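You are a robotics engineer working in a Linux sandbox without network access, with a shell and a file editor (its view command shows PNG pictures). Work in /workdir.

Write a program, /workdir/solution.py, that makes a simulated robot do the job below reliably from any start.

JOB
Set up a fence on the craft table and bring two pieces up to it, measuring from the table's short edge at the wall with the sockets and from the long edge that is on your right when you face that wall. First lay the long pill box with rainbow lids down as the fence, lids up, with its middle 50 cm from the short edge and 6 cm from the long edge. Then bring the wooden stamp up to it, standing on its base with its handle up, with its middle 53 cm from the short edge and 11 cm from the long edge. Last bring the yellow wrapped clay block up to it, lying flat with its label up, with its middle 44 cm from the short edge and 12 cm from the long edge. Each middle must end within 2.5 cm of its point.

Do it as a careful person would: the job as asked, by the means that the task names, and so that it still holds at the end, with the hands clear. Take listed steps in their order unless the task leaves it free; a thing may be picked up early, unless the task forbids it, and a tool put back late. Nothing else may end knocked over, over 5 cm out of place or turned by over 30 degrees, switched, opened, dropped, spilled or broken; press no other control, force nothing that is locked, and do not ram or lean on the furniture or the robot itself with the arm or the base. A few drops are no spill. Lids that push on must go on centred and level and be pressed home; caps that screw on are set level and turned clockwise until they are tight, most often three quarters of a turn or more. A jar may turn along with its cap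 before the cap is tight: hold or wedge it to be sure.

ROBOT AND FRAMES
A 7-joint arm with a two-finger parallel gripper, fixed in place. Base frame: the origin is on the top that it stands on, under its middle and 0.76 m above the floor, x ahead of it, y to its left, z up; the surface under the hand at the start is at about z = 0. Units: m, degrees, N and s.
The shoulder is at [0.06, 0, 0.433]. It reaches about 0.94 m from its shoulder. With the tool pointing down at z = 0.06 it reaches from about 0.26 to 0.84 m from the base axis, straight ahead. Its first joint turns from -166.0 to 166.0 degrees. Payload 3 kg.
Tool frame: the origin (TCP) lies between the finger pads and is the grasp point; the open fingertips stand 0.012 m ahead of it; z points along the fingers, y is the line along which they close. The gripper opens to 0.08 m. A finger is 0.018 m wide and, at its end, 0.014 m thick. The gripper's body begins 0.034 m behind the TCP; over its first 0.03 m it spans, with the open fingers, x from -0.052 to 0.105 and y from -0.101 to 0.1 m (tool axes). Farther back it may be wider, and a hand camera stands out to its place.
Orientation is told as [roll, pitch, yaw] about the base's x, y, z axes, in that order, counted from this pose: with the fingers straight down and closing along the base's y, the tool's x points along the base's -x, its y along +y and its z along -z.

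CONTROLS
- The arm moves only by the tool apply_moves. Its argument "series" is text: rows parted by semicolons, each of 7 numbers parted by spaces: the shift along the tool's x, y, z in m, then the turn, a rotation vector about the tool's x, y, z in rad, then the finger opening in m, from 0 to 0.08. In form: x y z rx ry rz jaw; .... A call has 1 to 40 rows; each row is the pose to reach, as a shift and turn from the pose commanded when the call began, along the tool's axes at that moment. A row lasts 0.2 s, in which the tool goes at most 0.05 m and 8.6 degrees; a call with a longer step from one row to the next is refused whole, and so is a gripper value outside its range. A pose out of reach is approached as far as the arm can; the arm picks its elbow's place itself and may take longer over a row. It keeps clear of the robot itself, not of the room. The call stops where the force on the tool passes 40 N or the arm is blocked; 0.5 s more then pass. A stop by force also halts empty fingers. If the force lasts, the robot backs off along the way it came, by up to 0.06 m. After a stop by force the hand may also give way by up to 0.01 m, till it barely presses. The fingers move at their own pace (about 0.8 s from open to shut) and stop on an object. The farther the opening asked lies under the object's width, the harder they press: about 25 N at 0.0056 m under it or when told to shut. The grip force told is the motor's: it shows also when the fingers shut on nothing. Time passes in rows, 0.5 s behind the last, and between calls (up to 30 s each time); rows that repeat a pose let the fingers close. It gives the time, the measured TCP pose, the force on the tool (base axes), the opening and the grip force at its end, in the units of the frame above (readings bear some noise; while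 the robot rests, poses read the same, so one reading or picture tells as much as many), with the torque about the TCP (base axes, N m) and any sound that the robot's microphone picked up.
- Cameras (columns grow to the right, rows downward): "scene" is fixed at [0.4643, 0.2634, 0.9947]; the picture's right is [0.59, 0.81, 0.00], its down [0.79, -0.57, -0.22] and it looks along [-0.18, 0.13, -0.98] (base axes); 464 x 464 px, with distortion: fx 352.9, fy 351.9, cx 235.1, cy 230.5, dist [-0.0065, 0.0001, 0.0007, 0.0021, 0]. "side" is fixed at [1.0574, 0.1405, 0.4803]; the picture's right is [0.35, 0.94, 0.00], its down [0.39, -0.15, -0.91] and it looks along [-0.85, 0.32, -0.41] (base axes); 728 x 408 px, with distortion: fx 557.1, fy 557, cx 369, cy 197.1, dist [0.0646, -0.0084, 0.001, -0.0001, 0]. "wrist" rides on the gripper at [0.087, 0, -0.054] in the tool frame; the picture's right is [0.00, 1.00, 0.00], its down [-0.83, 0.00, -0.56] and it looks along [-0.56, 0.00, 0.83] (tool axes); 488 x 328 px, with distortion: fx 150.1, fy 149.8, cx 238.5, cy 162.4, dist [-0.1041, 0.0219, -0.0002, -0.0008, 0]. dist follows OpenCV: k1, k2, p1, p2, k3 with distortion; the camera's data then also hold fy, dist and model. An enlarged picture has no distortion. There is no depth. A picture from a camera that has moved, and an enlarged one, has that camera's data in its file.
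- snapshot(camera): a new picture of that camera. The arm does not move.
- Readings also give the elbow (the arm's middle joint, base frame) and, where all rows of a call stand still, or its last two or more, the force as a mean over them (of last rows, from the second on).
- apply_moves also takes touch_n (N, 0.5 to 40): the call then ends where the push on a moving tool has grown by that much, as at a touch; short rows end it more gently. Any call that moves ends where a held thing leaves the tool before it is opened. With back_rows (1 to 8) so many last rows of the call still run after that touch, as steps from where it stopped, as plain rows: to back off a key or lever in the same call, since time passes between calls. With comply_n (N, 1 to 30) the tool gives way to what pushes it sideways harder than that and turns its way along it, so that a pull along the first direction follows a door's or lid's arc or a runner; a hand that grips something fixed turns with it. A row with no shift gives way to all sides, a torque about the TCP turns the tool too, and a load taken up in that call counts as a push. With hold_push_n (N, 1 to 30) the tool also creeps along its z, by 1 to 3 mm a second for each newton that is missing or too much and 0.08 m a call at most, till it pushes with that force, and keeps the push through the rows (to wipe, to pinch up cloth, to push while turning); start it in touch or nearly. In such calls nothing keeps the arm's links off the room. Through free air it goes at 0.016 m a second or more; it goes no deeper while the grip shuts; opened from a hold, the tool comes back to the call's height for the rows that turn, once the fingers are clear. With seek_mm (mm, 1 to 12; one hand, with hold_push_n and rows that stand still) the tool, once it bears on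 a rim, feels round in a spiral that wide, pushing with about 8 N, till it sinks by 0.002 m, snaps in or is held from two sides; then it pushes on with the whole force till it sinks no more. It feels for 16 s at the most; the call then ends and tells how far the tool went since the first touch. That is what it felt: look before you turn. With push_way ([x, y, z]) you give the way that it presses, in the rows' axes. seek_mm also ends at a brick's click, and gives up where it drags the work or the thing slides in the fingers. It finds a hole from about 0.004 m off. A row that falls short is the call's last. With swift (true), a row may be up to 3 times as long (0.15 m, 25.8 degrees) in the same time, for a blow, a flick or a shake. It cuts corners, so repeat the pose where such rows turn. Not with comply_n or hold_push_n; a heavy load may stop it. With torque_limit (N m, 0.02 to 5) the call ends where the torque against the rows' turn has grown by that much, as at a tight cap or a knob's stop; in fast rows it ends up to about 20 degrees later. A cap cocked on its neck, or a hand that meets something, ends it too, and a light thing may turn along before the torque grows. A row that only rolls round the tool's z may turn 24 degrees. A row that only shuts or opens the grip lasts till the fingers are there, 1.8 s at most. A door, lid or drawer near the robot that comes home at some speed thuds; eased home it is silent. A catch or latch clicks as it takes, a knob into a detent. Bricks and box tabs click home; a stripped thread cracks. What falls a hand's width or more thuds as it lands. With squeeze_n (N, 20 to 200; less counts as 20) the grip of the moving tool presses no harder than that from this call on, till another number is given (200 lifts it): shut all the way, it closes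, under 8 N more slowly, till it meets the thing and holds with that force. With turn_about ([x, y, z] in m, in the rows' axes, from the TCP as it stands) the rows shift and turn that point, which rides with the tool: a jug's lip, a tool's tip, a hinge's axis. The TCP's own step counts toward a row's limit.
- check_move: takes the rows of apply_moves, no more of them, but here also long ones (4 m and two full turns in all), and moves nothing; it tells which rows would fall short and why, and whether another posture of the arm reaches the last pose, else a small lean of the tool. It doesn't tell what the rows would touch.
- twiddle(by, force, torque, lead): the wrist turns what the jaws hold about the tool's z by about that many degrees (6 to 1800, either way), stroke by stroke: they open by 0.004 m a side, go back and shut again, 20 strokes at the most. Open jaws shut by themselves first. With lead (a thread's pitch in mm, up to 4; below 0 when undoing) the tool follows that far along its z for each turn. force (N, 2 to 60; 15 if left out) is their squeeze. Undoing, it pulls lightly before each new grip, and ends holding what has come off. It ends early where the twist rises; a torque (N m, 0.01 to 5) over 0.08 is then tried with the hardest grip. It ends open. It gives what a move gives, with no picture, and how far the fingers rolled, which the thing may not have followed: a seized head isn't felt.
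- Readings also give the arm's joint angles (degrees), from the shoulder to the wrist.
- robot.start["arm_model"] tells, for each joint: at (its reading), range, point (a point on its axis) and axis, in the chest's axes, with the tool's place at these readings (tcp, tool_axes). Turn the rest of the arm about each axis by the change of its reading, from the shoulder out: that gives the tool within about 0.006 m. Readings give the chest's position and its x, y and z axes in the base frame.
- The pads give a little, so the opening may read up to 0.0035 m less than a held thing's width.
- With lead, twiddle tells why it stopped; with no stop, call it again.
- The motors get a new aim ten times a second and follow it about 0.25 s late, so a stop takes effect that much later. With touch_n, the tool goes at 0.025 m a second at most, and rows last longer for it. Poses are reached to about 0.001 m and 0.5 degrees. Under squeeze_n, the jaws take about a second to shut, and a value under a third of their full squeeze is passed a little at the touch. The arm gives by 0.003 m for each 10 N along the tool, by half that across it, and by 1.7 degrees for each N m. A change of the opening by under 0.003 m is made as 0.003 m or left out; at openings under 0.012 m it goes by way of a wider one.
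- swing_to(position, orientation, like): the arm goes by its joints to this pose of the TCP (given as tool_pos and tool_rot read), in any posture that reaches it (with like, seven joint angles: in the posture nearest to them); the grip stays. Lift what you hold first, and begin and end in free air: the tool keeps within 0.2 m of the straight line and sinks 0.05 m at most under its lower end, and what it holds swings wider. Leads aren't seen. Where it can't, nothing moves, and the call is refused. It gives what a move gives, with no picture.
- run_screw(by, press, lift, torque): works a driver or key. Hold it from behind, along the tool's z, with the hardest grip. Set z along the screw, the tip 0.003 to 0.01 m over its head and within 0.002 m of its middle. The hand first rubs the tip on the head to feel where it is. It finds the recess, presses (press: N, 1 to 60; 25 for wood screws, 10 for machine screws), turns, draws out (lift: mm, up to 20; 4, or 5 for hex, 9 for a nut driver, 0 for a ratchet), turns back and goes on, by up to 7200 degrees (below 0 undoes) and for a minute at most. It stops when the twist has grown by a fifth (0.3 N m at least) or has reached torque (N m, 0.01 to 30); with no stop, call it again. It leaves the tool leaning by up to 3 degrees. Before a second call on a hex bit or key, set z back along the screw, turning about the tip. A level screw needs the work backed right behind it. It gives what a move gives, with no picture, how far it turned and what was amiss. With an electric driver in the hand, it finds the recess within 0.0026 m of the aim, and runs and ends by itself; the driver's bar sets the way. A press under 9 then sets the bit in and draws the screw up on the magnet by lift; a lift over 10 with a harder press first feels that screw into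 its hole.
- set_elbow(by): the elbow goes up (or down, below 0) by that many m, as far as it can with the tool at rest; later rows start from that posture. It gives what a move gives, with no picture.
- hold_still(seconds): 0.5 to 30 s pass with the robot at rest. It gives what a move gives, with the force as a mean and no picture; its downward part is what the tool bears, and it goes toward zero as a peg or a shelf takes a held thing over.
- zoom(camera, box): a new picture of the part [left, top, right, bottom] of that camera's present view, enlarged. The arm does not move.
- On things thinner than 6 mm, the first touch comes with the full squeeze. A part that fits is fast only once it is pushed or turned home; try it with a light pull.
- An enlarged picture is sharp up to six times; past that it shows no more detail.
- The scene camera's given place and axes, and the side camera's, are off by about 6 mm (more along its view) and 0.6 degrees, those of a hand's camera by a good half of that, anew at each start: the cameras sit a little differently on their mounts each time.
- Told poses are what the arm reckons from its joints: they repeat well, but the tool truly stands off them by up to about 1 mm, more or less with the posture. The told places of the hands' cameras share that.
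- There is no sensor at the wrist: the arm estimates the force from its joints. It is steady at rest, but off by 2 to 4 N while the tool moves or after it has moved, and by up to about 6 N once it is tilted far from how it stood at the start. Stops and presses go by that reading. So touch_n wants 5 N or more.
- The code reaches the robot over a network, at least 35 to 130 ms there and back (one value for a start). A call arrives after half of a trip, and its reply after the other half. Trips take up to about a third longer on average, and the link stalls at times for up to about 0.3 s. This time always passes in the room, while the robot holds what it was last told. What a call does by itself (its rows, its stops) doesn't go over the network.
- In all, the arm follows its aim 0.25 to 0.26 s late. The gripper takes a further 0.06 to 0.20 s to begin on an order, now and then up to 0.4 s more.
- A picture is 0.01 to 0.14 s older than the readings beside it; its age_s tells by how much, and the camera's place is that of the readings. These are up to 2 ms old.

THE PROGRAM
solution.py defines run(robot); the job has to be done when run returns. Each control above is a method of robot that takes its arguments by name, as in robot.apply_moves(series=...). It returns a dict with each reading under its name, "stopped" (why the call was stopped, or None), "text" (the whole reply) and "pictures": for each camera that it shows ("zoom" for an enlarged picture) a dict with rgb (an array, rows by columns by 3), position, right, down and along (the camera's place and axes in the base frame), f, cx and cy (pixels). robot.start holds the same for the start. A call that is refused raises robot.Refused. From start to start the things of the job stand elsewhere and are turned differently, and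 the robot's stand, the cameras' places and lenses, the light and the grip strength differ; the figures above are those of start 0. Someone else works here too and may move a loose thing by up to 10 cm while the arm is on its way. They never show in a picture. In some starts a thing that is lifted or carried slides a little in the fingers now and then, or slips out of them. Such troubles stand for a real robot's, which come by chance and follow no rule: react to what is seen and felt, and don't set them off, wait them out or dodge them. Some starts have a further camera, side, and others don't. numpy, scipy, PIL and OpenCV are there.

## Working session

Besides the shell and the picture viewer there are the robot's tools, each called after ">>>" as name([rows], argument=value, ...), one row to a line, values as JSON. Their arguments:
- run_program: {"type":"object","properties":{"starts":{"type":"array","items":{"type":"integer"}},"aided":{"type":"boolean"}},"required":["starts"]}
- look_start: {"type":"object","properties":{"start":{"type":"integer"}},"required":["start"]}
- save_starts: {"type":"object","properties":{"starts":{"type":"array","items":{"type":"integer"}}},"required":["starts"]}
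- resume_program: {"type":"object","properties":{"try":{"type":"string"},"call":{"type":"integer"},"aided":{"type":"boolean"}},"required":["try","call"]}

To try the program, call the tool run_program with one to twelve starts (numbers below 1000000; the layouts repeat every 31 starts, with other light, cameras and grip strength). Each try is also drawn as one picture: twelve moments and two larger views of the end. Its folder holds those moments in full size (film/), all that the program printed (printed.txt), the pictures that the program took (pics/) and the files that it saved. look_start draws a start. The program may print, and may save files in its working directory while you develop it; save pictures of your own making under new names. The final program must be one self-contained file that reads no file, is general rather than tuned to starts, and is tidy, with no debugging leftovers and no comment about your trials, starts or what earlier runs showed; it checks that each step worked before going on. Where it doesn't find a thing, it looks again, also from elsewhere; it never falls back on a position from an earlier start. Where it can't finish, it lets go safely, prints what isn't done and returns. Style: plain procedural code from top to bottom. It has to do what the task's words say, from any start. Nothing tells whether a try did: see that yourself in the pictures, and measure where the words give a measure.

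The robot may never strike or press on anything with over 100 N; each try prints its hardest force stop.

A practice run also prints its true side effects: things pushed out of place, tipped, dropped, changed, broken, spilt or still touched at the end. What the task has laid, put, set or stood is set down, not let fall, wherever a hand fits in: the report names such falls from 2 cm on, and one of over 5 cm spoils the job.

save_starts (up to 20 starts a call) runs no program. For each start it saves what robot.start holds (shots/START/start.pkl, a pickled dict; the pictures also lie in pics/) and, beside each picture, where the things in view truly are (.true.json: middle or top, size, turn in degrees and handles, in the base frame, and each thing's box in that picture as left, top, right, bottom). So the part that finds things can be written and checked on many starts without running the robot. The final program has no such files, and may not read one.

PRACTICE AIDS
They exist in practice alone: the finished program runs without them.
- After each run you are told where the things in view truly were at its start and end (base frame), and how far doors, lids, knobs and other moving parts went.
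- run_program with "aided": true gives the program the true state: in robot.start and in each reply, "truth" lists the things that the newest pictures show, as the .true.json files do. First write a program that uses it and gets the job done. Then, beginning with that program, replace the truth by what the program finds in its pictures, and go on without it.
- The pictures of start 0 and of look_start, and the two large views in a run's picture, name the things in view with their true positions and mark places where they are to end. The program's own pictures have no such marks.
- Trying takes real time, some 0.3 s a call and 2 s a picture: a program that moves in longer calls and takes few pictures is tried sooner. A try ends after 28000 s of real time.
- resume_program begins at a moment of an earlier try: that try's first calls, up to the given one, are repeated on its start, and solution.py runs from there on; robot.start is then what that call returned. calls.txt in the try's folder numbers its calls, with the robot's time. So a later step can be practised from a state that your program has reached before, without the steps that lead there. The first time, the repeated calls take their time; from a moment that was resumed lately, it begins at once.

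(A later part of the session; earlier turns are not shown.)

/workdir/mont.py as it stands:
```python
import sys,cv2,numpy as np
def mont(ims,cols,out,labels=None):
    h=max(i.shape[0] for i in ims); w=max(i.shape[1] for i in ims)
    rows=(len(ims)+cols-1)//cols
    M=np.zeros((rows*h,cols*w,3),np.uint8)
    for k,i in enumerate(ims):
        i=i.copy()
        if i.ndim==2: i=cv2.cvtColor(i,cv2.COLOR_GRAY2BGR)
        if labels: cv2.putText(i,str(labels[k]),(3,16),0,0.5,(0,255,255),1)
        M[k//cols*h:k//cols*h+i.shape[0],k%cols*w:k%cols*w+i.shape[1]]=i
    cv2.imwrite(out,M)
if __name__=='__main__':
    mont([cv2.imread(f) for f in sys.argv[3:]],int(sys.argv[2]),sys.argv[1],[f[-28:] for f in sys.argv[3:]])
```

View /workdir/viz/a.png

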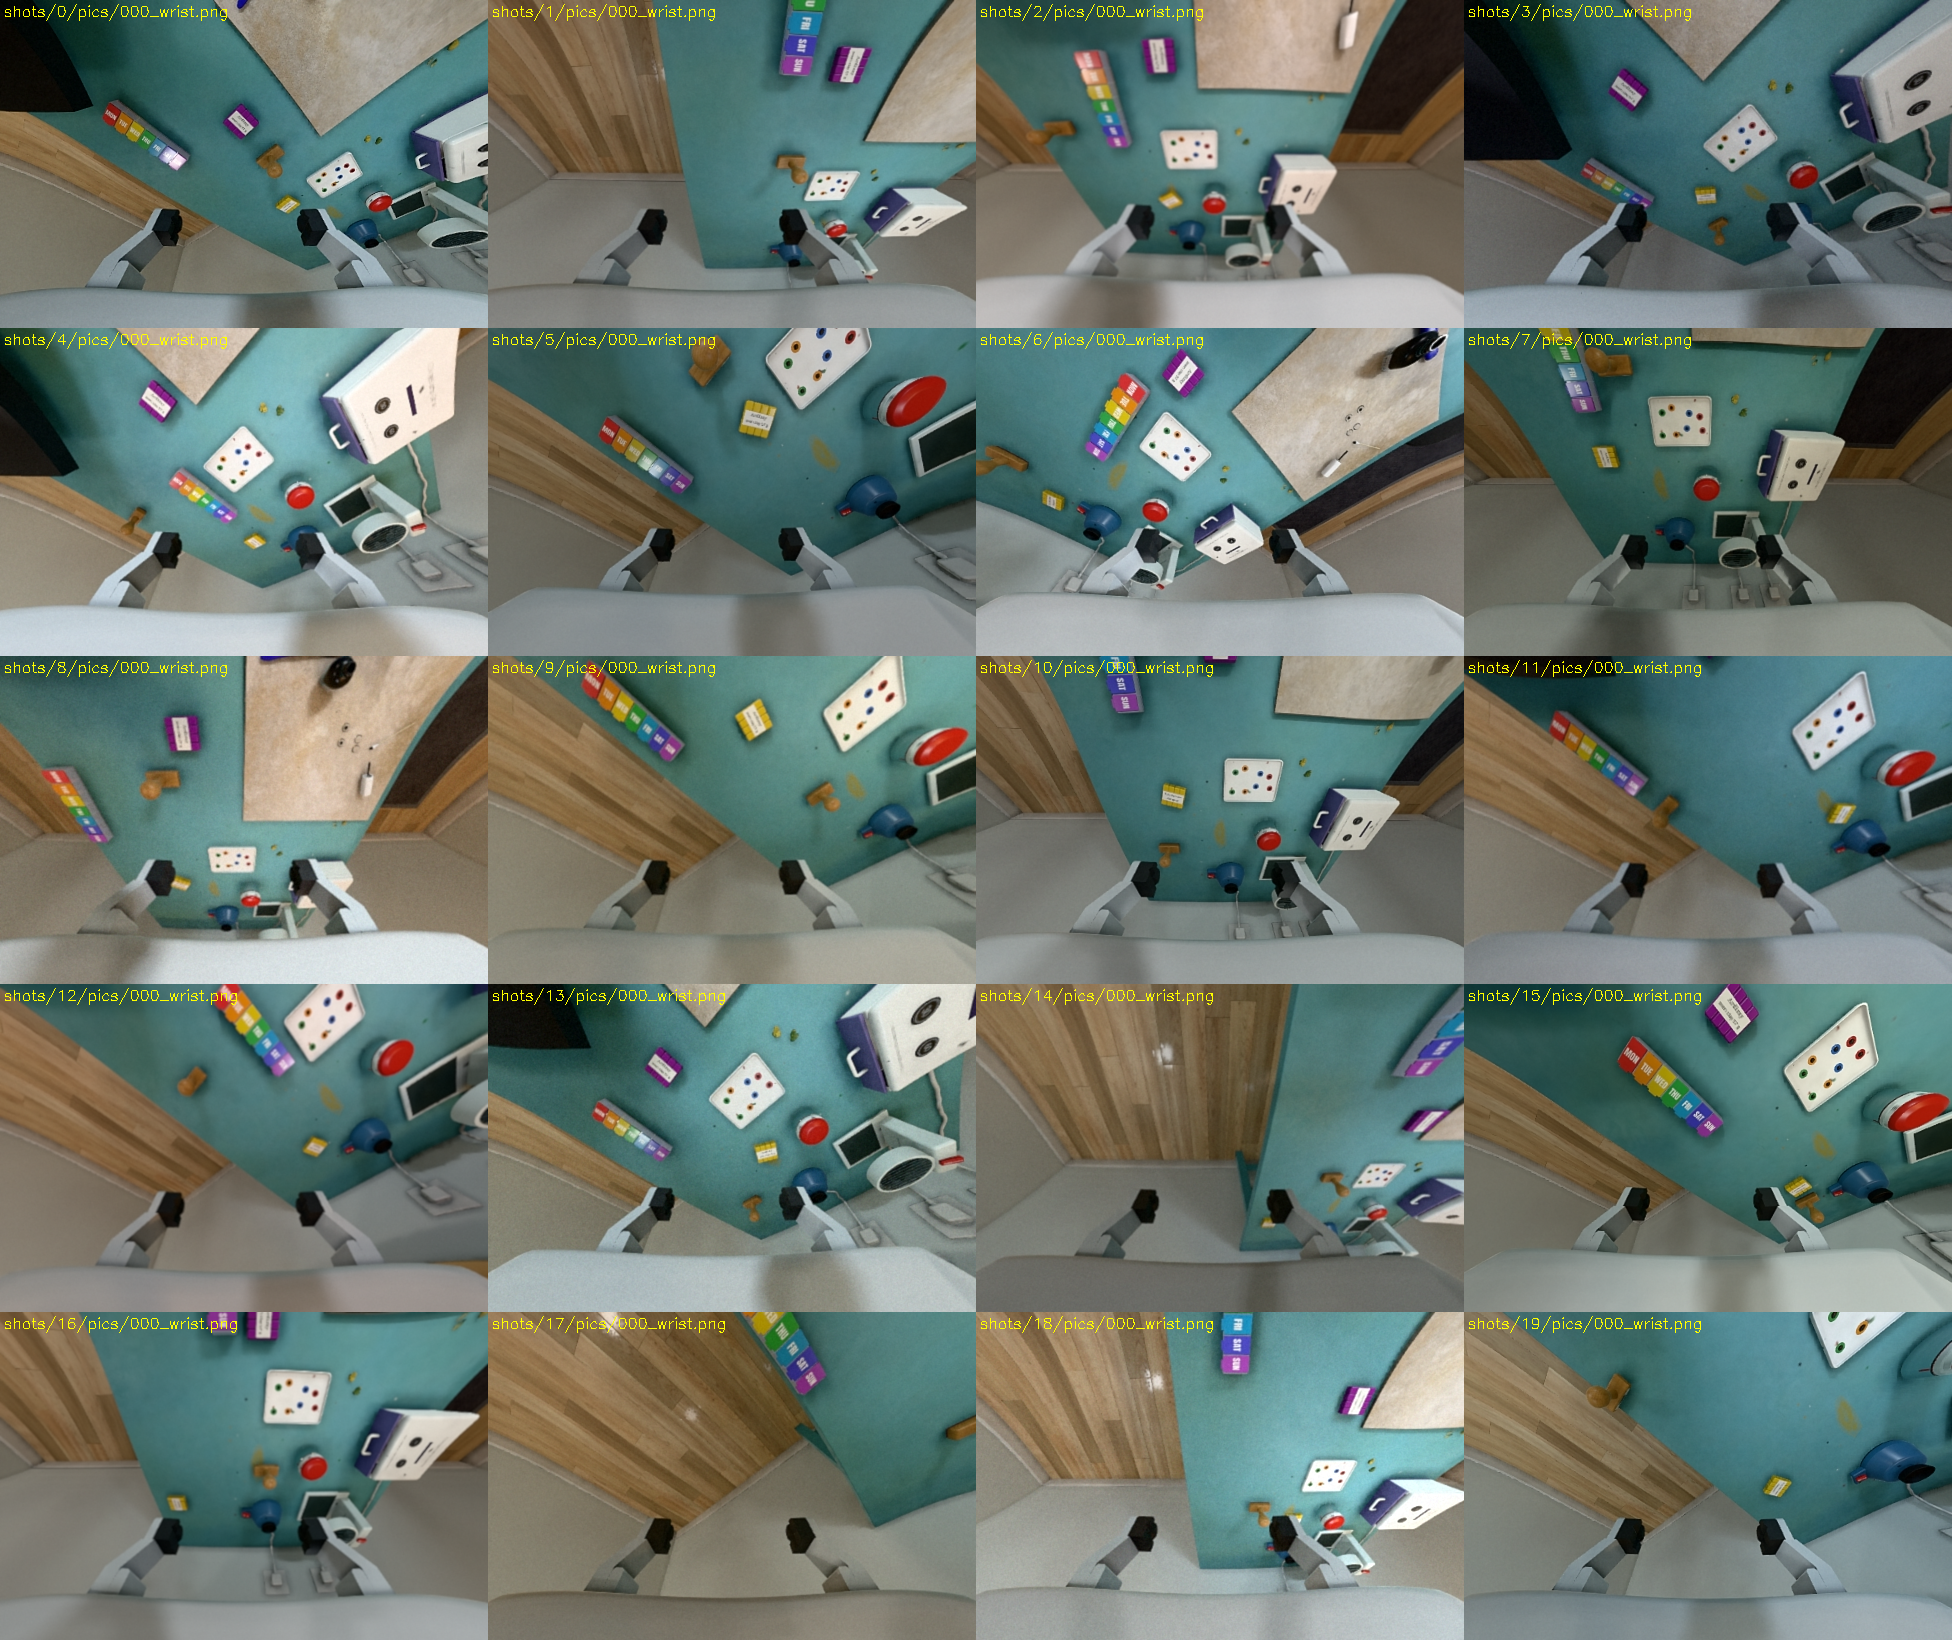

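View /workdir/viz/b.png

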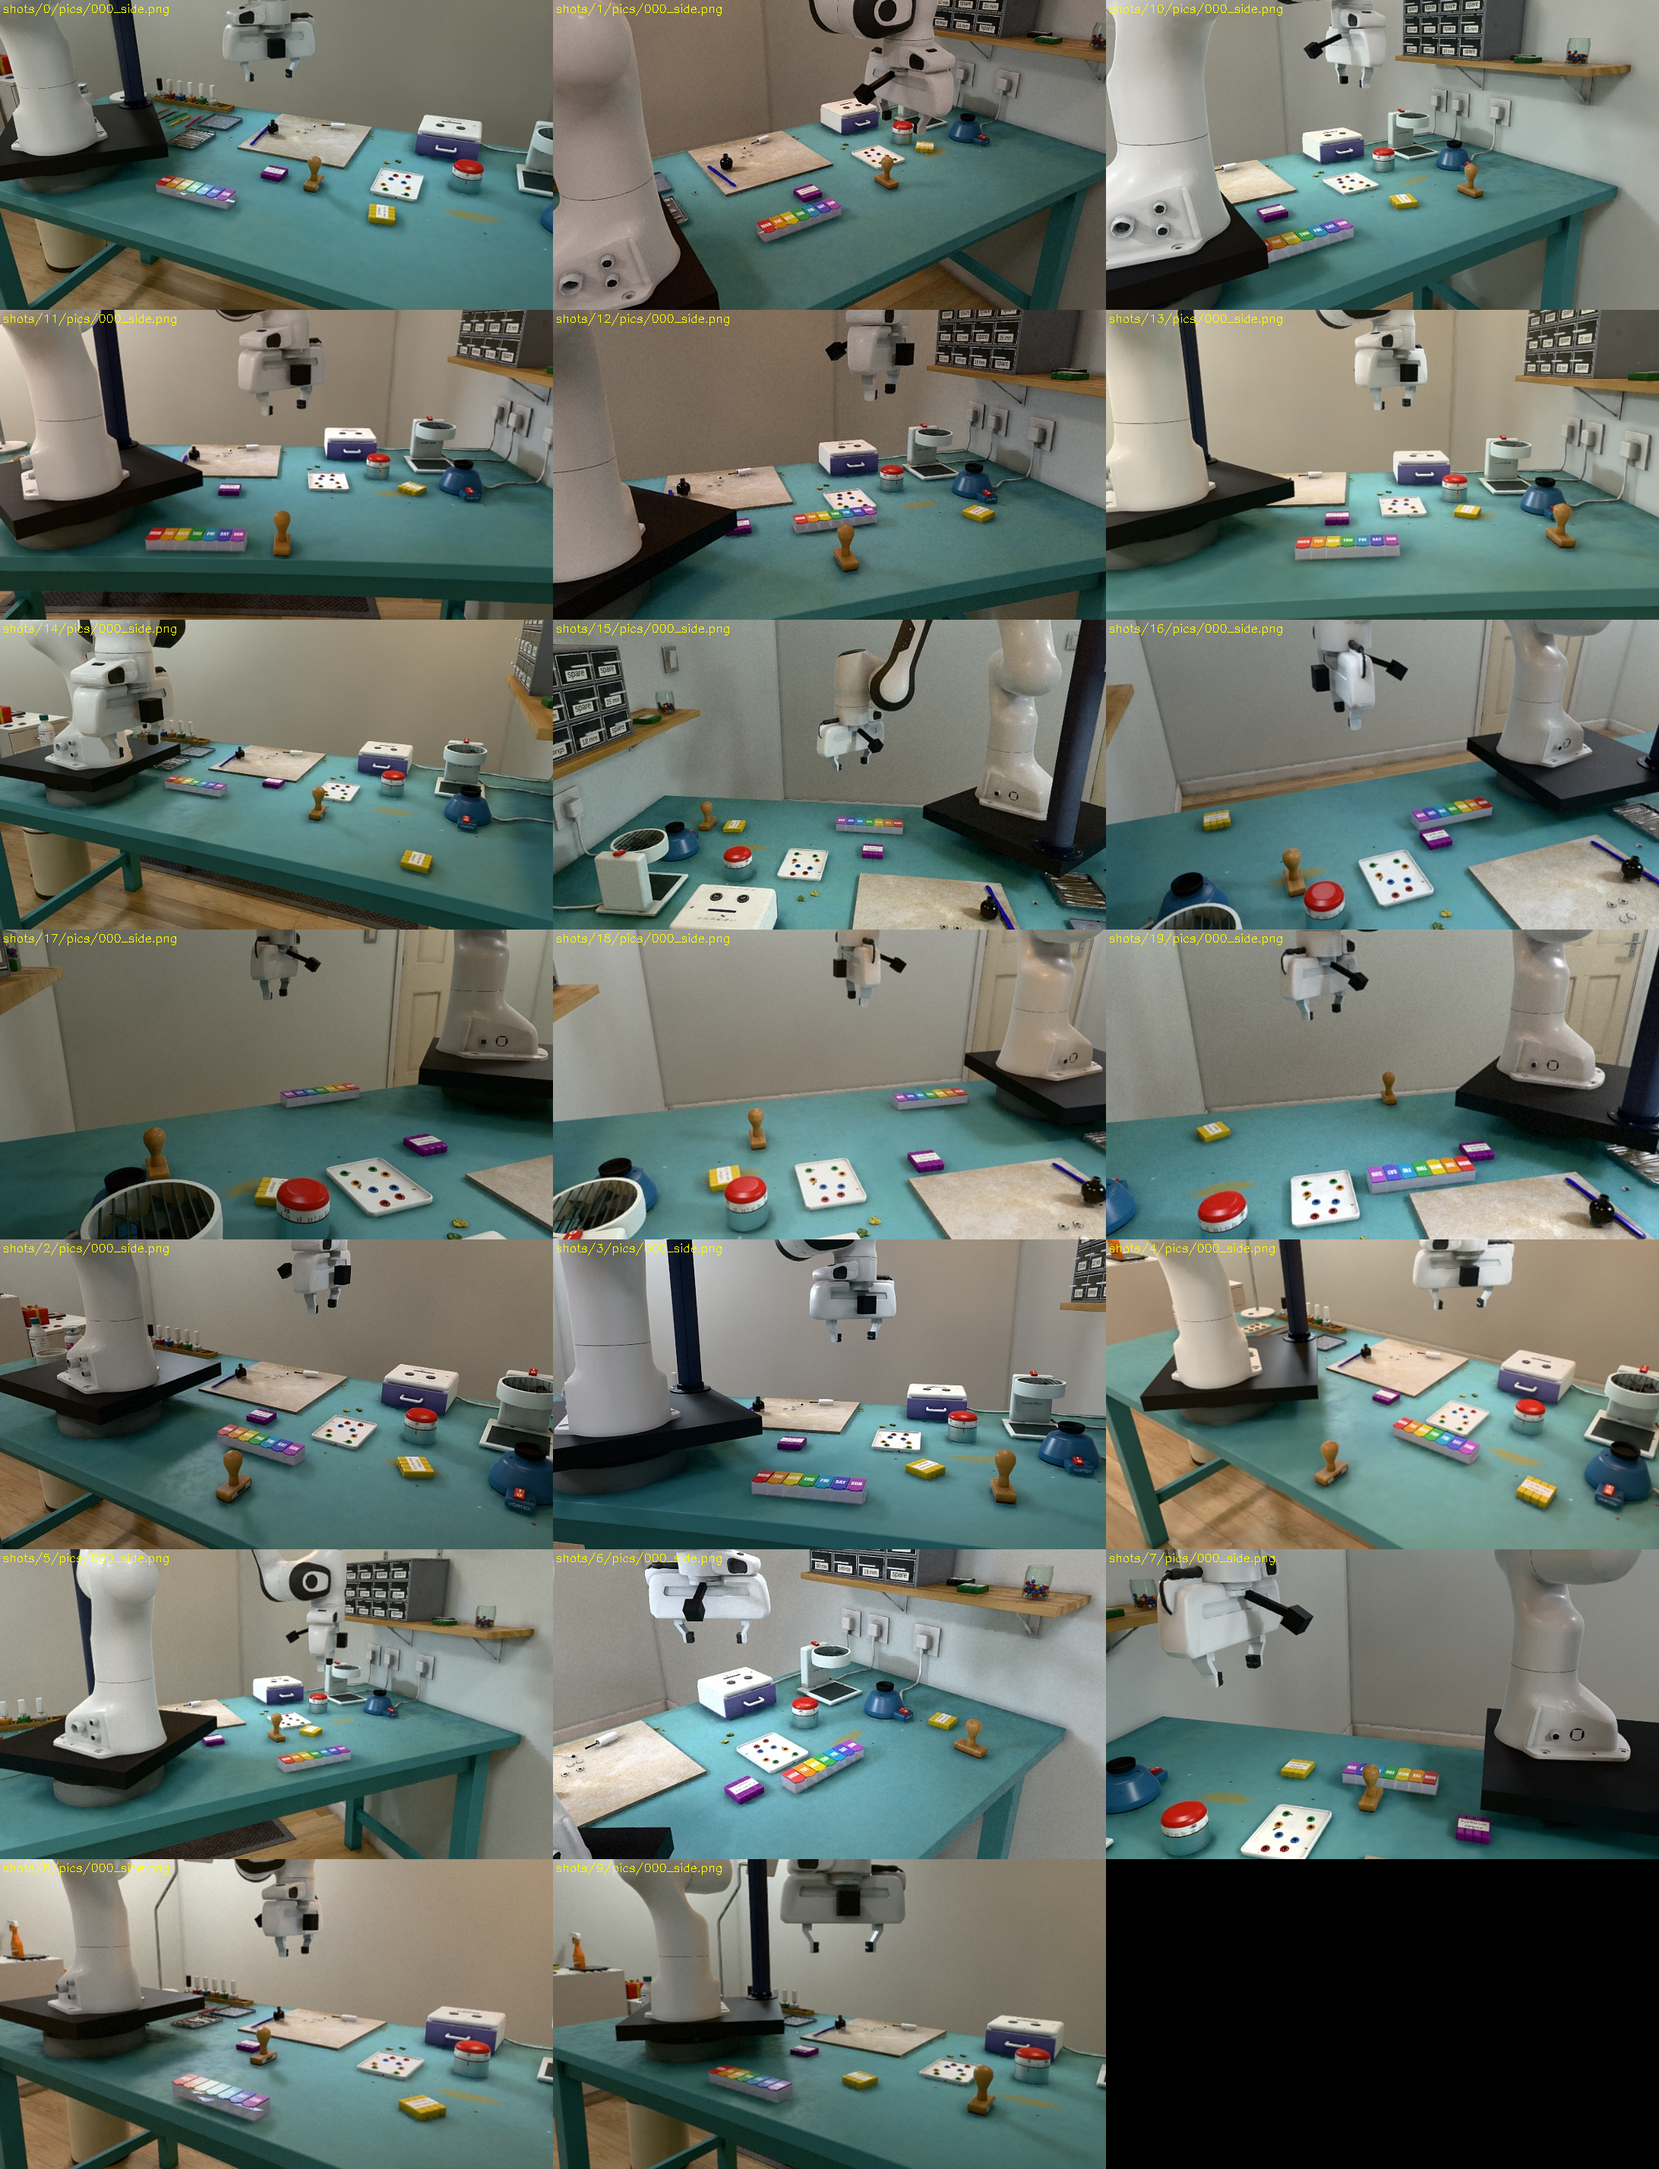

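```bash
cd /workdir; cat > tab.py <<'E'
import json,glob,pickle,numpy as np
for s in range(20):
    st=pickle.load(open(f'shots/{s}/start.pkl','rb'))
    th=[]
    for f in glob.glob(f'shots/{s}/pics/*.true.json'):
        for t in json.load(open(f))['things']:
            if not any(t['name']==u['name'] and t.get('centre')==u.get('centre') for u in th): th.append(t)
    T=[t for t in th if t['name']=='craft table']
    if not T: print(s,'no table',[(t['name'][:5],t['centre'],t['yaw']) for t in th if t['name'] in('pill box','rubber stamp','wrapped clay block')]); continue
    T=T[0]
    a=np.radians(T['yaw']); u=np.array([np.cos(a),np.sin(a)]); c=np.array(T['top'][:2])
    if u[0]<0: u=-u
    v=np.array([-u[1],u[0]])
    corner=c+u*T['size'][0]/2-v*T['size'][1]/2
    f=lambda p:(round(float(-(np.array(p[:2])-corner)@u),3),round(float((np.array(p[:2])-corner)@v),3))
    ang=np.degrees(np.arctan2(u[1],u[0]))
    if s>=10:
      print(s,round(ang),'base',f([0,0]),'tool',st['tool_pos'],st['joint angles'], 'scene h',st['pictures']['scene']['position'][2])
      print('    ',[(t['name'][:5],f(t['centre']),round(np.hypot(*t['centre'][:2]),2),round((t['yaw']-ang)%180)) for t in th if t['name'] in('pill box','rubber stamp','wrapped clay block')])
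    print('    ',s,{t['name']:(f(t['centre']),t.get('size')) for t in th if t['name'] in ('finished eye tray','kitchen timer','dial','ceramic work tile')}, st['pictures']['wrist']['f'],st['pictures']['wrist']['dist'][:2])
E
python3 tab.py | sed 's/np.float64//g'
```

```text
     0 {'ceramic work tile': ((0.828, 0.543), [0.305, 0.305, 0.008])} 150.1 [-0.1041  0.0219]
     1 {'finished eye tray': ((0.54, 0.365), [0.1, 0.125, 0.009])} 150.1 [-0.1041  0.0219]
     2 {'finished eye tray': ((0.54, 0.365), [0.1, 0.125, 0.009])} 150.1 [-0.1041  0.0219]
     3 {'finished eye tray': ((0.54, 0.366), [0.1, 0.125, 0.009])} 150.1 [-0.1041  0.0219]
     4 {'finished eye tray': ((0.54, 0.366), [0.1, 0.125, 0.009]), 'dial': ((0.4, 0.421), None)} 150.1 [-0.1041  0.0219]
     5 {'finished eye tray': ((0.539, 0.365), [0.1, 0.125, 0.009])} 150.1 [-0.1041  0.0219]
     6 {'finished eye tray': ((0.54, 0.364), [0.1, 0.125, 0.009])} 150.1 [-0.1041  0.0219]
     7 {'dial': ((0.4, 0.42), None), 'finished eye tray': ((0.54, 0.365), [0.1, 0.125, 0.009]), 'kitchen timer': ((0.4, 0.42), [0.062, 0.062, 0.034])} 150.1 [-0.1041  0.0219]
     8 {'ceramic work tile': ((0.828, 0.543), [0.305, 0.305, 0.008])} 150.1 [-0.1041  0.0219]
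     9 {'finished eye tray': ((0.54, 0.366), [0.1, 0.125, 0.009])} 150.1 [-0.1041  0.0219]
10 no table [('pill ', [0.261, 0.018, 0.011], 0.0), ('rubbe', [0.698, 0.036, 0.039], 90.0), ('wrapp', [0.526, 0.074, 0.008], -106.0), ('wrapp', [0.258, 0.18, 0.008], 0.0)]
11 45 base (1.08, 0.11) tool [0.2898, 0.3236, 0.2493] [51.9, -5.1, 2.8, 156.7, 0.6, 28.3, 54.3] scene h 0.9841
     [('pill ', (0.807, 0.023), (0.29), 0), ('rubbe', (0.648, 0.018), (0.44), 90), ('wrapp', (0.334, 0.315), (0.77), 134), ('wrapp', (0.788, 0.291), (0.34), 0)]
     11 {} 150.1 [-0.1041  0.0219]
12 no table [('pill ', [0.231, 0.434, 0.011], 45.0), ('rubbe', [0.323, 0.299, 0.039], 135.0), ('wrapp', [0.499, 0.623, 0.008], 68.0)]
13 45 base (1.029, 0.21) tool [0.2461, 0.4137, 0.2537] [64.5, 2.3, 1.2, 146.3, -0.1, 31.4, 65.9] scene h 0.9499
     [('pill ', (0.664, 0.127), (0.37), 0), ('rubbe', (0.261, 0.15), (0.77), 90), ('wrapp', (0.397, 0.307), (0.64), 63), ('wrapp', (0.688, 0.29), (0.35), 0)]
     13 {'finished eye tray': ((0.539, 0.365), [0.1, 0.125, 0.009]), 'dial': ((0.399, 0.42), None)} 150.1 [-0.1041  0.0219]
14 0 base (1.18, 0.11) tool [0.4097, -0.2596, 0.2481] [-36.5, 0.6, -0.1, 149.7, 0.0, 29.7, -36.6] scene h 1.0877
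     [('pill ', (0.918, 0.23), (0.29), 0), ('rubbe', (0.544, 0.201), (0.64), 90), ('wrapp', (0.297, 0.061), (0.88), 85)]
     14 {} 150.1 [-0.1041  0.0219]
15 45 base (1.08, 0.16) tool [0.3106, 0.3212, 0.1989] [50.8, 5.5, 1.1, 154.8, -0.3, 19.7, 52.3] scene h 0.9312
     [('pill ', (0.684, 0.158), (0.4), 0), ('rubbe', (0.226, 0.192), (0.85), 90), ('wrapp', (0.307, 0.197), (0.77), 95), ('wrapp', (0.699, 0.29), (0.4), 0)]
     15 {} 150.1 [-0.1041  0.0219]
16 0 base (1.03, 0.16) tool [0.5369, 0.0909, 0.2839] [10.2, 2.8, 0.6, 139.6, -0.1, 37.6, 10.8] scene h 0.9839
     [('pill ', (0.736, 0.225), (0.3), 0), ('rubbe', (0.369, 0.319), (0.68), 90), ('wrapp', (0.249, 0.06), (0.79), 0)]
     16 {'dial': ((0.4, 0.42), None), 'finished eye tray': ((0.54, 0.365), [0.1, 0.125, 0.009])} 150.1 [-0.1041  0.0219]
17 45 base (1.03, 0.11) tool [0.4976, 0.1287, 0.2319] [16.7, 5.9, -0.3, 146.0, 0.0, 28.1, 16.4] scene h 0.9658
     [('pill ', (0.636, 0.001), (0.41), 0), ('rubbe', (0.254, 0.21), (0.78), 90), ('wrapp', (0.399, 0.337), (0.67), 58)]
     17 {} 150.1 [-0.1041  0.0219]
18 0 base (1.13, 0.16) tool [0.4509, -0.1015, 0.2651] [-14.1, -6.7, -0.5, 155.2, -0.1, 31.5, -14.6] scene h 0.971
     [('pill ', (0.86, 0.095), (0.28), 0), ('rubbe', (0.432, 0.19), (0.7), 90), ('wrapp', (0.367, 0.314), (0.78), 94), ('wrapp', (0.73, 0.346), (0.44), 0)]
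     18 {} 150.1 [-0.1041  0.0219]
19 45 base (1.08, 0.16) tool [0.4212, 0.2912, 0.2471] [36.9, 4.6, 1.9, 144.5, -0.3, 30.9, 39.1] scene h 0.9632
     [('pill ', (0.708, 0.351), (0.42), 0), ('rubbe', (0.733, 0.003), (0.38), 90), ('wrapp', (0.336, 0.095), (0.75), 118)]
     19 {'finished eye tray': ((0.539, 0.365), [0.1, 0.125, 0.009])} 150.1 [-0.1041  0.0219]
```

```bash
cd /workdir; cat > lib0.py <<'E'
import numpy as np, cv2, pickle, time
from scipy.spatial.transform import Rotation as Rot
R0=np.diag([-1.,1,-1])
def pose(r): return np.array(r['tool_pos']), Rot.from_euler('xyz',r['tool_rot'],degrees=True).as_matrix()@R0
def ori(yaw,tilt=0,tdir=0):
    ax=np.array([np.sin(np.radians(tdir)),-np.cos(np.radians(tdir)),0])
    return Rot.from_rotvec(ax*np.radians(tilt)).as_matrix()@Rot.from_euler('z',yaw,degrees=True).as_matrix()@R0
def rows(p,R,way,jaw,step=0.04,turn=8):
    out=[];a,A=p,R
    for b,B in way:
        rv=Rot.from_matrix(A.T@B).as_rotvec()
        n=max(1,int(np.ceil(max(np.linalg.norm(b-a)/step,np.degrees(np.linalg.norm(rv))/turn))))
        for i in range(1,n+1):
            q=a+(b-a)*i/n; Q=A@Rot.from_rotvec(rv*i/n).as_matrix()
            out.append(list(R.T@(q-p))+list(Rot.from_matrix(R.T@Q).as_rotvec())+[jaw])
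        a,A=b,B
    return '; '.join(' '.join('%.5f'%v for v in r) for r in out)
def proj(c,P):
    d=np.array(P)-c['position']; return np.array([c['cx']+c['f']*(d@c['right'])/(d@c['along']),c['cy']+c['f']*(d@c['down'])/(d@c['along'])])
E
cat lib0.py > solution.py; cat >> solution.py <<'E'
def run(robot):
    st=robot.start
    print(type(st['truth']), str(st['truth'])[:300])
    r=st
    def go(p,R,jaw=0.08,**k):
        nonlocal r
        a,A=pose(r)
        r=robot.apply_moves(series=rows(a,A,[(np.array(p,float),R)],jaw),**k)
        print(r['text'],list(r.get('pictures',{})),list(r)); print()
    def chk(way):
        a,A=pose(r)
        c=robot.check_move(series=rows(a,A,[(np.array(p,float),R) for p,R in way],0.08,4,170))
        print({k:v for k,v in c.items() if k!='pictures'}); print()
    d=np.array([.707,.707,0])
    for rr in (0.84,0.88,0.92):
        chk([(d*0.6+[0,0,.2],ori(45)),(d*rr+[0,0,.1],ori(45)),(d*rr+[0,0,.013],ori(45))])
    chk([(d*0.6+[0,0,.2],ori(45)),(d*.92+[0,0,.1],ori(45,25,45)),(d*.92+[0,0,.013],ori(45,25,45))])
    for rr in (0.24,0.28,0.32):
        chk([(d*0.4+[0,0,.2],ori(45)),(d*rr+[0,0,.2],ori(45)),(d*rr+[0,0,.013],ori(45))])
    chk([(d*0.6+[0,0,.2],ori(-45)),(d*0.6+[0,0,.2],ori(-135)),(d*0.6+[0,0,.2],ori(-170))])
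    chk([(d*0.6+[0,0,.2],ori(135)),(d*0.6+[0,0,.2],ori(225)),(d*0.6+[0,0,.2],ori(270))])
    sd=st['pictures']['side']
    for P,w in (([0.229,0.257,0.011],70),([0.279,0.52,0.039],40),([0.445,0.595,0.008],40)):
        u=proj(sd,P); z=robot.zoom(camera='side',box=[int(u[0]-w),int(u[1]-w*.56),int(u[0]+w),int(u[1]+w*.56)])
        print({k:(v if k!='rgb' else v.shape) for k,v in z['pictures']['zoom'].items()})
    go([0.5,0.42,0.12],ori(70))
    u=proj(sd,[0.5,0.42,0.18]); robot.zoom(camera='side',box=[int(u[0]-200),int(u[1]-140),int(u[0]+200),int(u[1]+100)])
    go([0.5,0.42,0.12],ori(-20))
    robot.zoom(camera='side',box=[int(u[0]-200),int(u[1]-140),int(u[0]+200),int(u[1]+100)])
    go([0.229,0.257,0.13],ori(45))
    robot.snapshot(camera='wrist')
    z=robot.zoom(camera='wrist',box=[120,20,360,260]); print({k:(v if k!='rgb' else v.shape) for k,v in z['pictures']['zoom'].items()})
    z=robot.zoom(camera='wrist',box=[0,0,488,328]); print({k:(v if k!='rgb' else v.shape) for k,v in z['pictures']['zoom'].items()})
    go([0.279,0.52,0.15],ori(45))
    z=robot.zoom(camera='wrist',box=[160,60,320,220])
    go([0.445,0.595,0.12],ori(45))
    z=robot.zoom(camera='wrist',box=[160,60,320,220])
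    go([0.5,0.5,0.35],ori(45))
    robot.snapshot(camera='wrist');robot.snapshot(camera='scene')
E
```

```text
(no output)
```

>>> run_program(starts=[0], aided=true)

```text
start 0: the program ran to its end; ended at 16 s after 27 calls; force stops 0; side effects: none; picture: runs/002_start0/film.png
truly, at the start (base frame, m): pill box middle [0.229, 0.257, 0.011], turned 45.0 degrees; craft table top [0.149, 0.488, 0.0], turned 45.0 degrees; rubber stamp middle [0.279, 0.52, 0.039], turned 135.0 degrees; wrapped clay block middle [0.445, 0.595, 0.008], turned 146.0 degrees; wrapped clay block middle [0.199, 0.453, 0.008], turned 45.0 degrees; sunday lid middle [0.285, 0.312, 0.024], turned to -0.0 degrees (shut 0.0, open 125.0); saturday lid middle [0.267, 0.293, 0.024], turned to -0.0 degrees (shut 0.0, open 125.0); friday lid middle [0.248, 0.275, 0.024], turned to -0.0 degrees (shut 0.0, open 125.0); thursday lid middle [0.23, 0.257, 0.024], turned to -0.0 degrees (shut 0.0, open 125.0); wednesday lid middle [0.211, 0.238, 0.024], turned to -0.0 degrees (shut 0.0, open 125.0); tuesday lid middle [0.193, 0.22, 0.024], turned to -0.0 degrees (shut 0.0, open 125.0); nail polish bottle middle [-0.038, 0.534, 0.031], turned 21.0 degrees; clay modelling tool middle [-0.035, 0.493, 0.012], turned -38.0 degrees; monday lid middle [0.175, 0.202, 0.024], turned to -0.0 degrees (shut 0.0, open 125.0); ceramic work tile middle [0.014, 0.626, 0.004], turned 45.0 degrees; glass eye middle [0.335, 0.67, 0.006], turned 125.0 degrees
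truly, at the end (base frame, m): pill box middle [0.229, 0.257, 0.011], turned 45.0 degrees; craft table top [0.149, 0.488, 0.0], turned 45.0 degrees; rubber stamp middle [0.279, 0.52, 0.039], turned 135.0 degrees; wrapped clay block middle [0.445, 0.595, 0.008], turned 146.0 degrees; glass eye middle [0.356, 0.662, 0.006], turned 45.0 degrees; glass eye middle [0.392, 0.692, 0.006], turned 85.0 degrees; glass eye middle [0.335, 0.67, 0.006], turned 125.0 degrees; glass eye middle [0.37, 0.712, 0.006], turned 165.0 degrees; finished eye tray middle [0.343, 0.703, 0.005], turned 45.0 degrees; sunday lid middle [0.285, 0.312, 0.024], turned to -0.0 degrees (shut 0.0, open 125.0); glass eye middle [0.343, 0.72, 0.006], turned -115.0 degrees; glass eye middle [0.318, 0.703, 0.006], turned -155.0 degrees
truly, parts that move: sunday lid turns from 0 (shut) to 125 (open) degrees: -0 at the start, -0 to -0 on the way, -0 at the end; saturday lid turns from 0 (shut) to 125 (open) degrees: -0 at the start, -0 to -0 on the way, -0 at the end; friday lid turns from 0 (shut) to 125 (open) degrees: -0 at the start, -0 to -0 on the way, -0 at the end; thursday lid turns from 0 (shut) to 125 (open) degrees: -0 at the start, -0 to -0 on the way, -0 at the end; wednesday lid turns from 0 (shut) to 125 (open) degrees: -0 at the start, -0 to -0 on the way, -0 at the end; tuesday lid turns from 0 (shut) to 125 (open) degrees: -0 at the start, -0 to -0 on the way, -0 at the end; monday lid turns from 0 (shut) to 125 (open) degrees: -0 at the start, -0 to -0 on the way, -0 at the end; dial turns from 0 (shut) to 355 (open) degrees: 0 at the start, 0 to 0 on the way, 0 at the end
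llow a turn about the tool's z of", 'chest position', 'chest axes', 'truth', 'pictures']

{'position': array([0.1671, 0.1968, 0.1847]), 'right': array([-0.7062,  0.708 , -0.0067]), 'down': array([0.5858, 0.5896, 0.5559]), 'along': array([ 0.3975,  0.3886, -0.8312]), 'f': 181.2, 'cx': 241.1, 'cy': 195.9, 'age_s': 0.019, 'rgb': (327, 488, 3)}
{'position': array([0.1671, 0.1968, 0.1847]), 'right': array([-0.7059,  0.7083, -0.0067]), 'down': array([0.5862, 0.5894, 0.5558]), 'along': array([ 0.3976,  0.3884, -0.8313]), 'f': 133.5, 'cx': 238.8, 'cy': 161.6, 'age_s': 0.029, 'rgb': (327, 488, 3)}
clock: 12.1
tool_pos: [0.2794, 0.5201, 0.1508]
tool_rot: [0.0, 0.0, 44.8]
force: [-0.5, 0.1, 1.5]
torque: [-0.09, 0.0, -0.02]
width: 0.0799
grasp_force: 0.1
joint angles: [67.9, 30.3, -0.7, 123.1, 0.8, 26.5, 21.8]
elbow: [0.148, 0.2128, 0.664]
joints allow a turn about the tool's z of: [130.0, -270.0]
chest position: [0.0002, -0.0, 0.433]
chest axes: [[1.0, 0.0001, 0.0], [-0.0001, 1.0, 0.0], [0.0, 0.0, 1.0]] [] ['stopped', 'text', 'clock', 'tool_pos', 'tool_rot', 'force', 'torque', 'width', 'grasp_force', 'joint angles', 'elbow', "joints allow a turn about the tool's z of", 'chest position', 'chest axes', 'truth', 'pictures']

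clock: 13.8
tool_pos: [0.445, 0.5955, 0.1204]
tool_rot: [0.1, 0.1, 44.8]
force: [-1.3, -0.4, 0.6]
torque: [-0.01, -0.17, -0.09]
width: 0.0799
grasp_force: 0.0
joint angles: [57.5, 53.1, -0.5, 84.7, 0.7, 42.2, 11.8]
elbow: [0.223, 0.254, 0.557]
joints allow a turn about the tool's z of: [130.0, -250.0]
chest position: [0.0002, -0.0, 0.433]
chest axes: [[1.0, -0.0001, 0.0], [0.0001, 1.0, 0.0], [0.0, 0.0, 1.0]] [] ['stopped', 'text', 'clock', 'tool_pos', 'tool_rot', 'force', 'torque', 'width', 'grasp_force', 'joint angles', 'elbow', "joints allow a turn about the tool's z of", 'chest position', 'chest axes', 'truth', 'pictures']

clock: 15.9
tool_pos: [0.4999, 0.4989, 0.3501]
tool_rot: [0.1, -0.2, 45.3]
force: [0.3, 0.6, 0.9]
torque: [-0.13, -0.01, 0.02]
width: 0.0799
grasp_force: 0.1
joint angles: [51.1, 24.4, -2.9, 97.0, 1.5, 58.4, 2.4]
elbow: [0.193, 0.1569, 0.687]
joints allow a turn about the tool's z of: [120.0, -220.0]
chest position: [0.0002, -0.0, 0.433]
chest axes: [[1.0, -0.0001, 0.0], [0.0001, 1.0, 0.0], [0.0, 0.0, 1.0]] [] ['stopped', 'text', 'clock', 'tool_pos', 'tool_rot', 'force', 'torque', 'width', 'grasp_force', 'joint angles', 'elbow', "joints allow a turn about the tool's z of", 'chest position', 'chest axes', 'truth', 'pictures']
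```

```bash
cd /workdir; ls runs/002_start0 runs/002_start0/pics; head -c 5000 runs/002_start0/printed.txt; cat runs/002_start0/calls.txt | cut -c1-150 | head -30; python3 mont.py viz/a.png 3 runs/002_start0/pics/*.png
```

```text
runs/002_start0:
calls.txt
film
film.png
pics
printed.txt
solution.py

runs/002_start0/pics:
000_scene.json
000_scene.png
000_side.json
000_side.png
000_wrist.json
000_wrist.png
010_zoom.json
010_zoom.png
011_zoom.json
011_zoom.png
012_zoom.json
012_zoom.png
014_zoom.json
014_zoom.png
017_zoom.json
017_zoom.png
019_wrist.json
019_wrist.png
020_zoom.json
020_zoom.png
021_zoom.json
021_zoom.png
024_zoom.json
024_zoom.png
026_zoom.json
026_zoom.png
028_wrist.json
028_wrist.png
029_scene.json
029_scene.png
<class 'list'> [{'name': 'pill box', 'centre': [0.229, 0.257, 0.011], 'size': [0.184, 0.042, 0.022], 'yaw': 45.0, 'tilt': 0, 'foot_top_z': [0.0, 0.022]}, {'name': 'craft table', 'top': [0.149, 0.488, 0.0], 'size': [1.66, 0.7], 'yaw': 45.0}, {'name': 'rubber stamp', 'centre': [0.279, 0.52, 0.039], 'size': [0.062, 0
{'stopped': None, 'text': 'would fall short: row 3 (row 3: the arm is stretched; short by 0.087 m and 0.0 degrees; no clear posture reaches the last pose from here)', 'would fall short': 'row 3 (row 3: the arm is stretched; short by 0.087 m and 0.0 degrees; no clear posture reaches the last pose from here)', 'truth': [{'name': 'pill box', 'centre': [0.229, 0.257, 0.011], 'size': [0.184, 0.042, 0.022], 'yaw': 45.0, 'tilt': 0, 'foot_top_z': [0.0, 0.022]}, {'name': 'craft table', 'top': [0.149, 0.488, 0.0], 'size': [1.66, 0.7], 'yaw': 45.0}, {'name': 'rubber stamp', 'centre': [0.279, 0.52, 0.039], 'size': [0.062, 0.032, 0.078], 'yaw': 135.0, 'tilt': 0, 'foot_top_z': [0.0, 0.078], 'handles': [[0.279, 0.52, 0.061]]}, {'name': 'wrapped clay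 block', 'centre': [0.445, 0.595, 0.008], 'size': [0.052, 0.052, 0.015], 'yaw': 146.0, 'tilt': 0, 'foot_top_z': [0.0, 0.015]}, {'name': 'wrapped clay block', 'centre': [0.199, 0.453, 0.008], 'size': [0.052, 0.052, 0.015], 'yaw': 45.0, 'tilt': 0, 'foot_top_z': [0.0, 0.015]}, {'name': 'sunday lid', 'centre': [0.285, 0.312, 0.024], 'handles': [[0.301, 0.296, 0.023]], 'moves': 'turns', 'axis': [-0.71, -0.71, 0.0], 'pivot': [0.269, 0.327, 0.023], 'now': -0.0, 'shut_open': [0.0, 125.0]}, {'name': 'saturday lid', 'centre': [0.267, 0.293, 0.024], 'handles': [[0.282, 0.278, 0.023]], 'moves': 'turns', 'axis': [-0.71, -0.71, 0.0], 'pivot': [0.251, 0.309, 0.023], 'now': -0.0, 'shut_open': [0.0, 125.0]}, {'name': 'friday lid', 'centre': [0.248, 0.275, 0.024], 'handles': [[0.264, 0.259, 0.023]], 'moves': 'turns', 'axis': [-0.71, -0.71, 0.0], 'pivot': [0.233, 0.291, 0.023], 'now': -0.0, 'shut_open': [0.0, 125.0]}, {'name': 'thursday lid', 'centre': [0.23, 0.257, 0.024], 'handles': [[0.245, 0.241, 0.023]], 'moves': 'turns', 'axis': [-0.71, -0.71, 0.0], 'pivot': [0.214, 0.272, 0.023], 'now': -0.0, 'shut_open': [0.0, 125.0]}, {'name': 'wednesday lid', 'centre': [0.211, 0.238, 0.024], 'handles': [[0.227, 0.223, 0.023]], 'moves': 'turns', 'axis': [-0.71, -0.71, 0.0], 'pivot': [0.196, 0.254, 0.023], 'now': -0.0, 'shut_open': [0.0, 125.0]}, {'name': 'tuesday lid', 'centre': [0.193, 0.22, 0.024], 'handles': [[0.209, 0.204, 0.023]], 'moves': 'turns', 'axis': [-0.71, -0.71, 0.0], 'pivot': [0.178, 0.235, 0.023], 'now': -0.0, 'shut_open': [0.0, 125.0]}, {'name': 'nail polish bottle', 'centre': [-0.038, 0.534, 0.031], 'size': [0.033, 0.032, 0.045], 'yaw': 21.0, 'tilt': 0, 'foot_top_z': [0.008, 0.053]}, {'name': 'clay modelling tool', 'centre': [-0.035, 0.493, 0.012], 'size': [0.149, 0.011, 0.007],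 'yaw': -38.0, 'tilt': 0, 'foot_top_z': [0.008, 0.015]}, {'name': 'monday lid', 'centre': [0.175, 0.202, 0.024], 'handles': [[0.19, 0.186, 0.023]], 'moves': 'turns', 'axis': [-0.71, -0.71, 0.0], 'pivot': [0.159, 0.217, 0.023], 'now': -0.0, 'shut_open': [0.0, 125.0]}, {'name': 'ceramic work tile', 'centre': [0.014, 0.626, 0.004], 'size': [0.305, 0.305, 0.008], 'yaw': 45.0, 'tilt': 0, 'foot_top_z': [0.0, 0.008]}, {'name': 'glass eye', 'centre': [0.335, 0.67, 0.006], 'size': [0.014, 0.014, 0.005], 'yaw': 125.0, 'tilt': 180, 'foot_top_z': [0.004, 0.009]}]}

{'stopped': None, 'text': 'would fall short: row 2, 3 (row 2: the arm is stretched; short by 0.042 m and 0.0 degrees; no clear posture reaches the last pose from here)', 'would fall short': 'row 2, 3 (row 2: the arm is stretched; short by 0.042 m and 0.0 degrees; no clear posture reaches the last pose from here)', 'truth': [{'name': 'pill box', 'centre': [0.229, 0.257, 0.011], 'size': [0.184, 0.042, 0.022], 'yaw': 45.0, 'tilt': 0, 'foot_top_z': [0.0, 0.022]}, {'name': 'craft table', 'top': [0.149, 0.488, 0.0], 'size': [1.66, 0.7], 'yaw': 45.0}, {'name': 'rubber stamp', 'centre': [0.279, 0.52, 0.039], 'size': [0.062, 0.032, 0.078], 'yaw': 135.0, 'tilt': 0, 'foot_top_z': [0.0, 0.078], 'handles': [[0.279, 0.52, 0.061]]}, {'name': 'wrapped clay block', 'centre': [0.445, 0.595, 0.008], 'size': [0.052, 0.052, 0.015], 'yaw': 146.0, 'tilt': 0, 'foot_top_z': [0.0, 0.015]}, {'name': 'wrapped clay block', 'centre': [0.199, 0.453, 0.008], 'size': [0.052, 0.052, 0.015], 'yaw': 45.0, 'tilt': 0, 'foot_top_z': [0.0, 0.015]}, {'name': 'sunday lid', 'centre': [0.285, 0.312, 0.024], 'handles': [[0.301, 0.296, 0.023]], 'moves': 'turns', 'axis': [-0.71, -0.71, 0.0], 'pivot': [0.269, 0.327, 0.023], 'now': -0.0, 'shut_open': [0.0, 125.0]}, {'name':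 'saturday lid', 'centre': [0.267, 0.293, 0.024], 'handles': [[0.282, 0.278, 0.023]], 'moves': 'turns', 'axis': [-0.71, -0.71, 0.0], 'pivot': [0.251, 0.309, 0.023], 'now': -0.0, 'shut_open': [0.0, 125.0]}, {'name': 'friday lid', 'centre': [0.248, 0.275, 0.024], 'handles': [[0.264, 0.259, 0.023]], 'moves': 'turns', 'axis': [-0.71, -0.1 0.2 s check_move
2 0.3 s check_move
3 0.4 s check_move
4 0.5 s check_move
5 0.6 s check_move
6 0.7 s check_move
7 0.8 s check_move
8 0.9 s check_move
9 1.0 s check_move
10 1.1 s zoom
11 1.2 s zoom
12 1.3 s zoom
13 3.8 s apply_moves
14 3.9 s zoom
15 6.9 s apply_moves
16 7.0 s zoom
17 9.6 s apply_moves
18 9.7 s snapshot
19 9.8 s zoom
20 9.9 s zoom
21 12.1 s apply_moves
22 12.2 s zoom
23 13.8 s apply_moves
24 13.9 s zoom
25 15.9 s apply_moves
26 16.0 s snapshot
27 16.1 s snapshot
```

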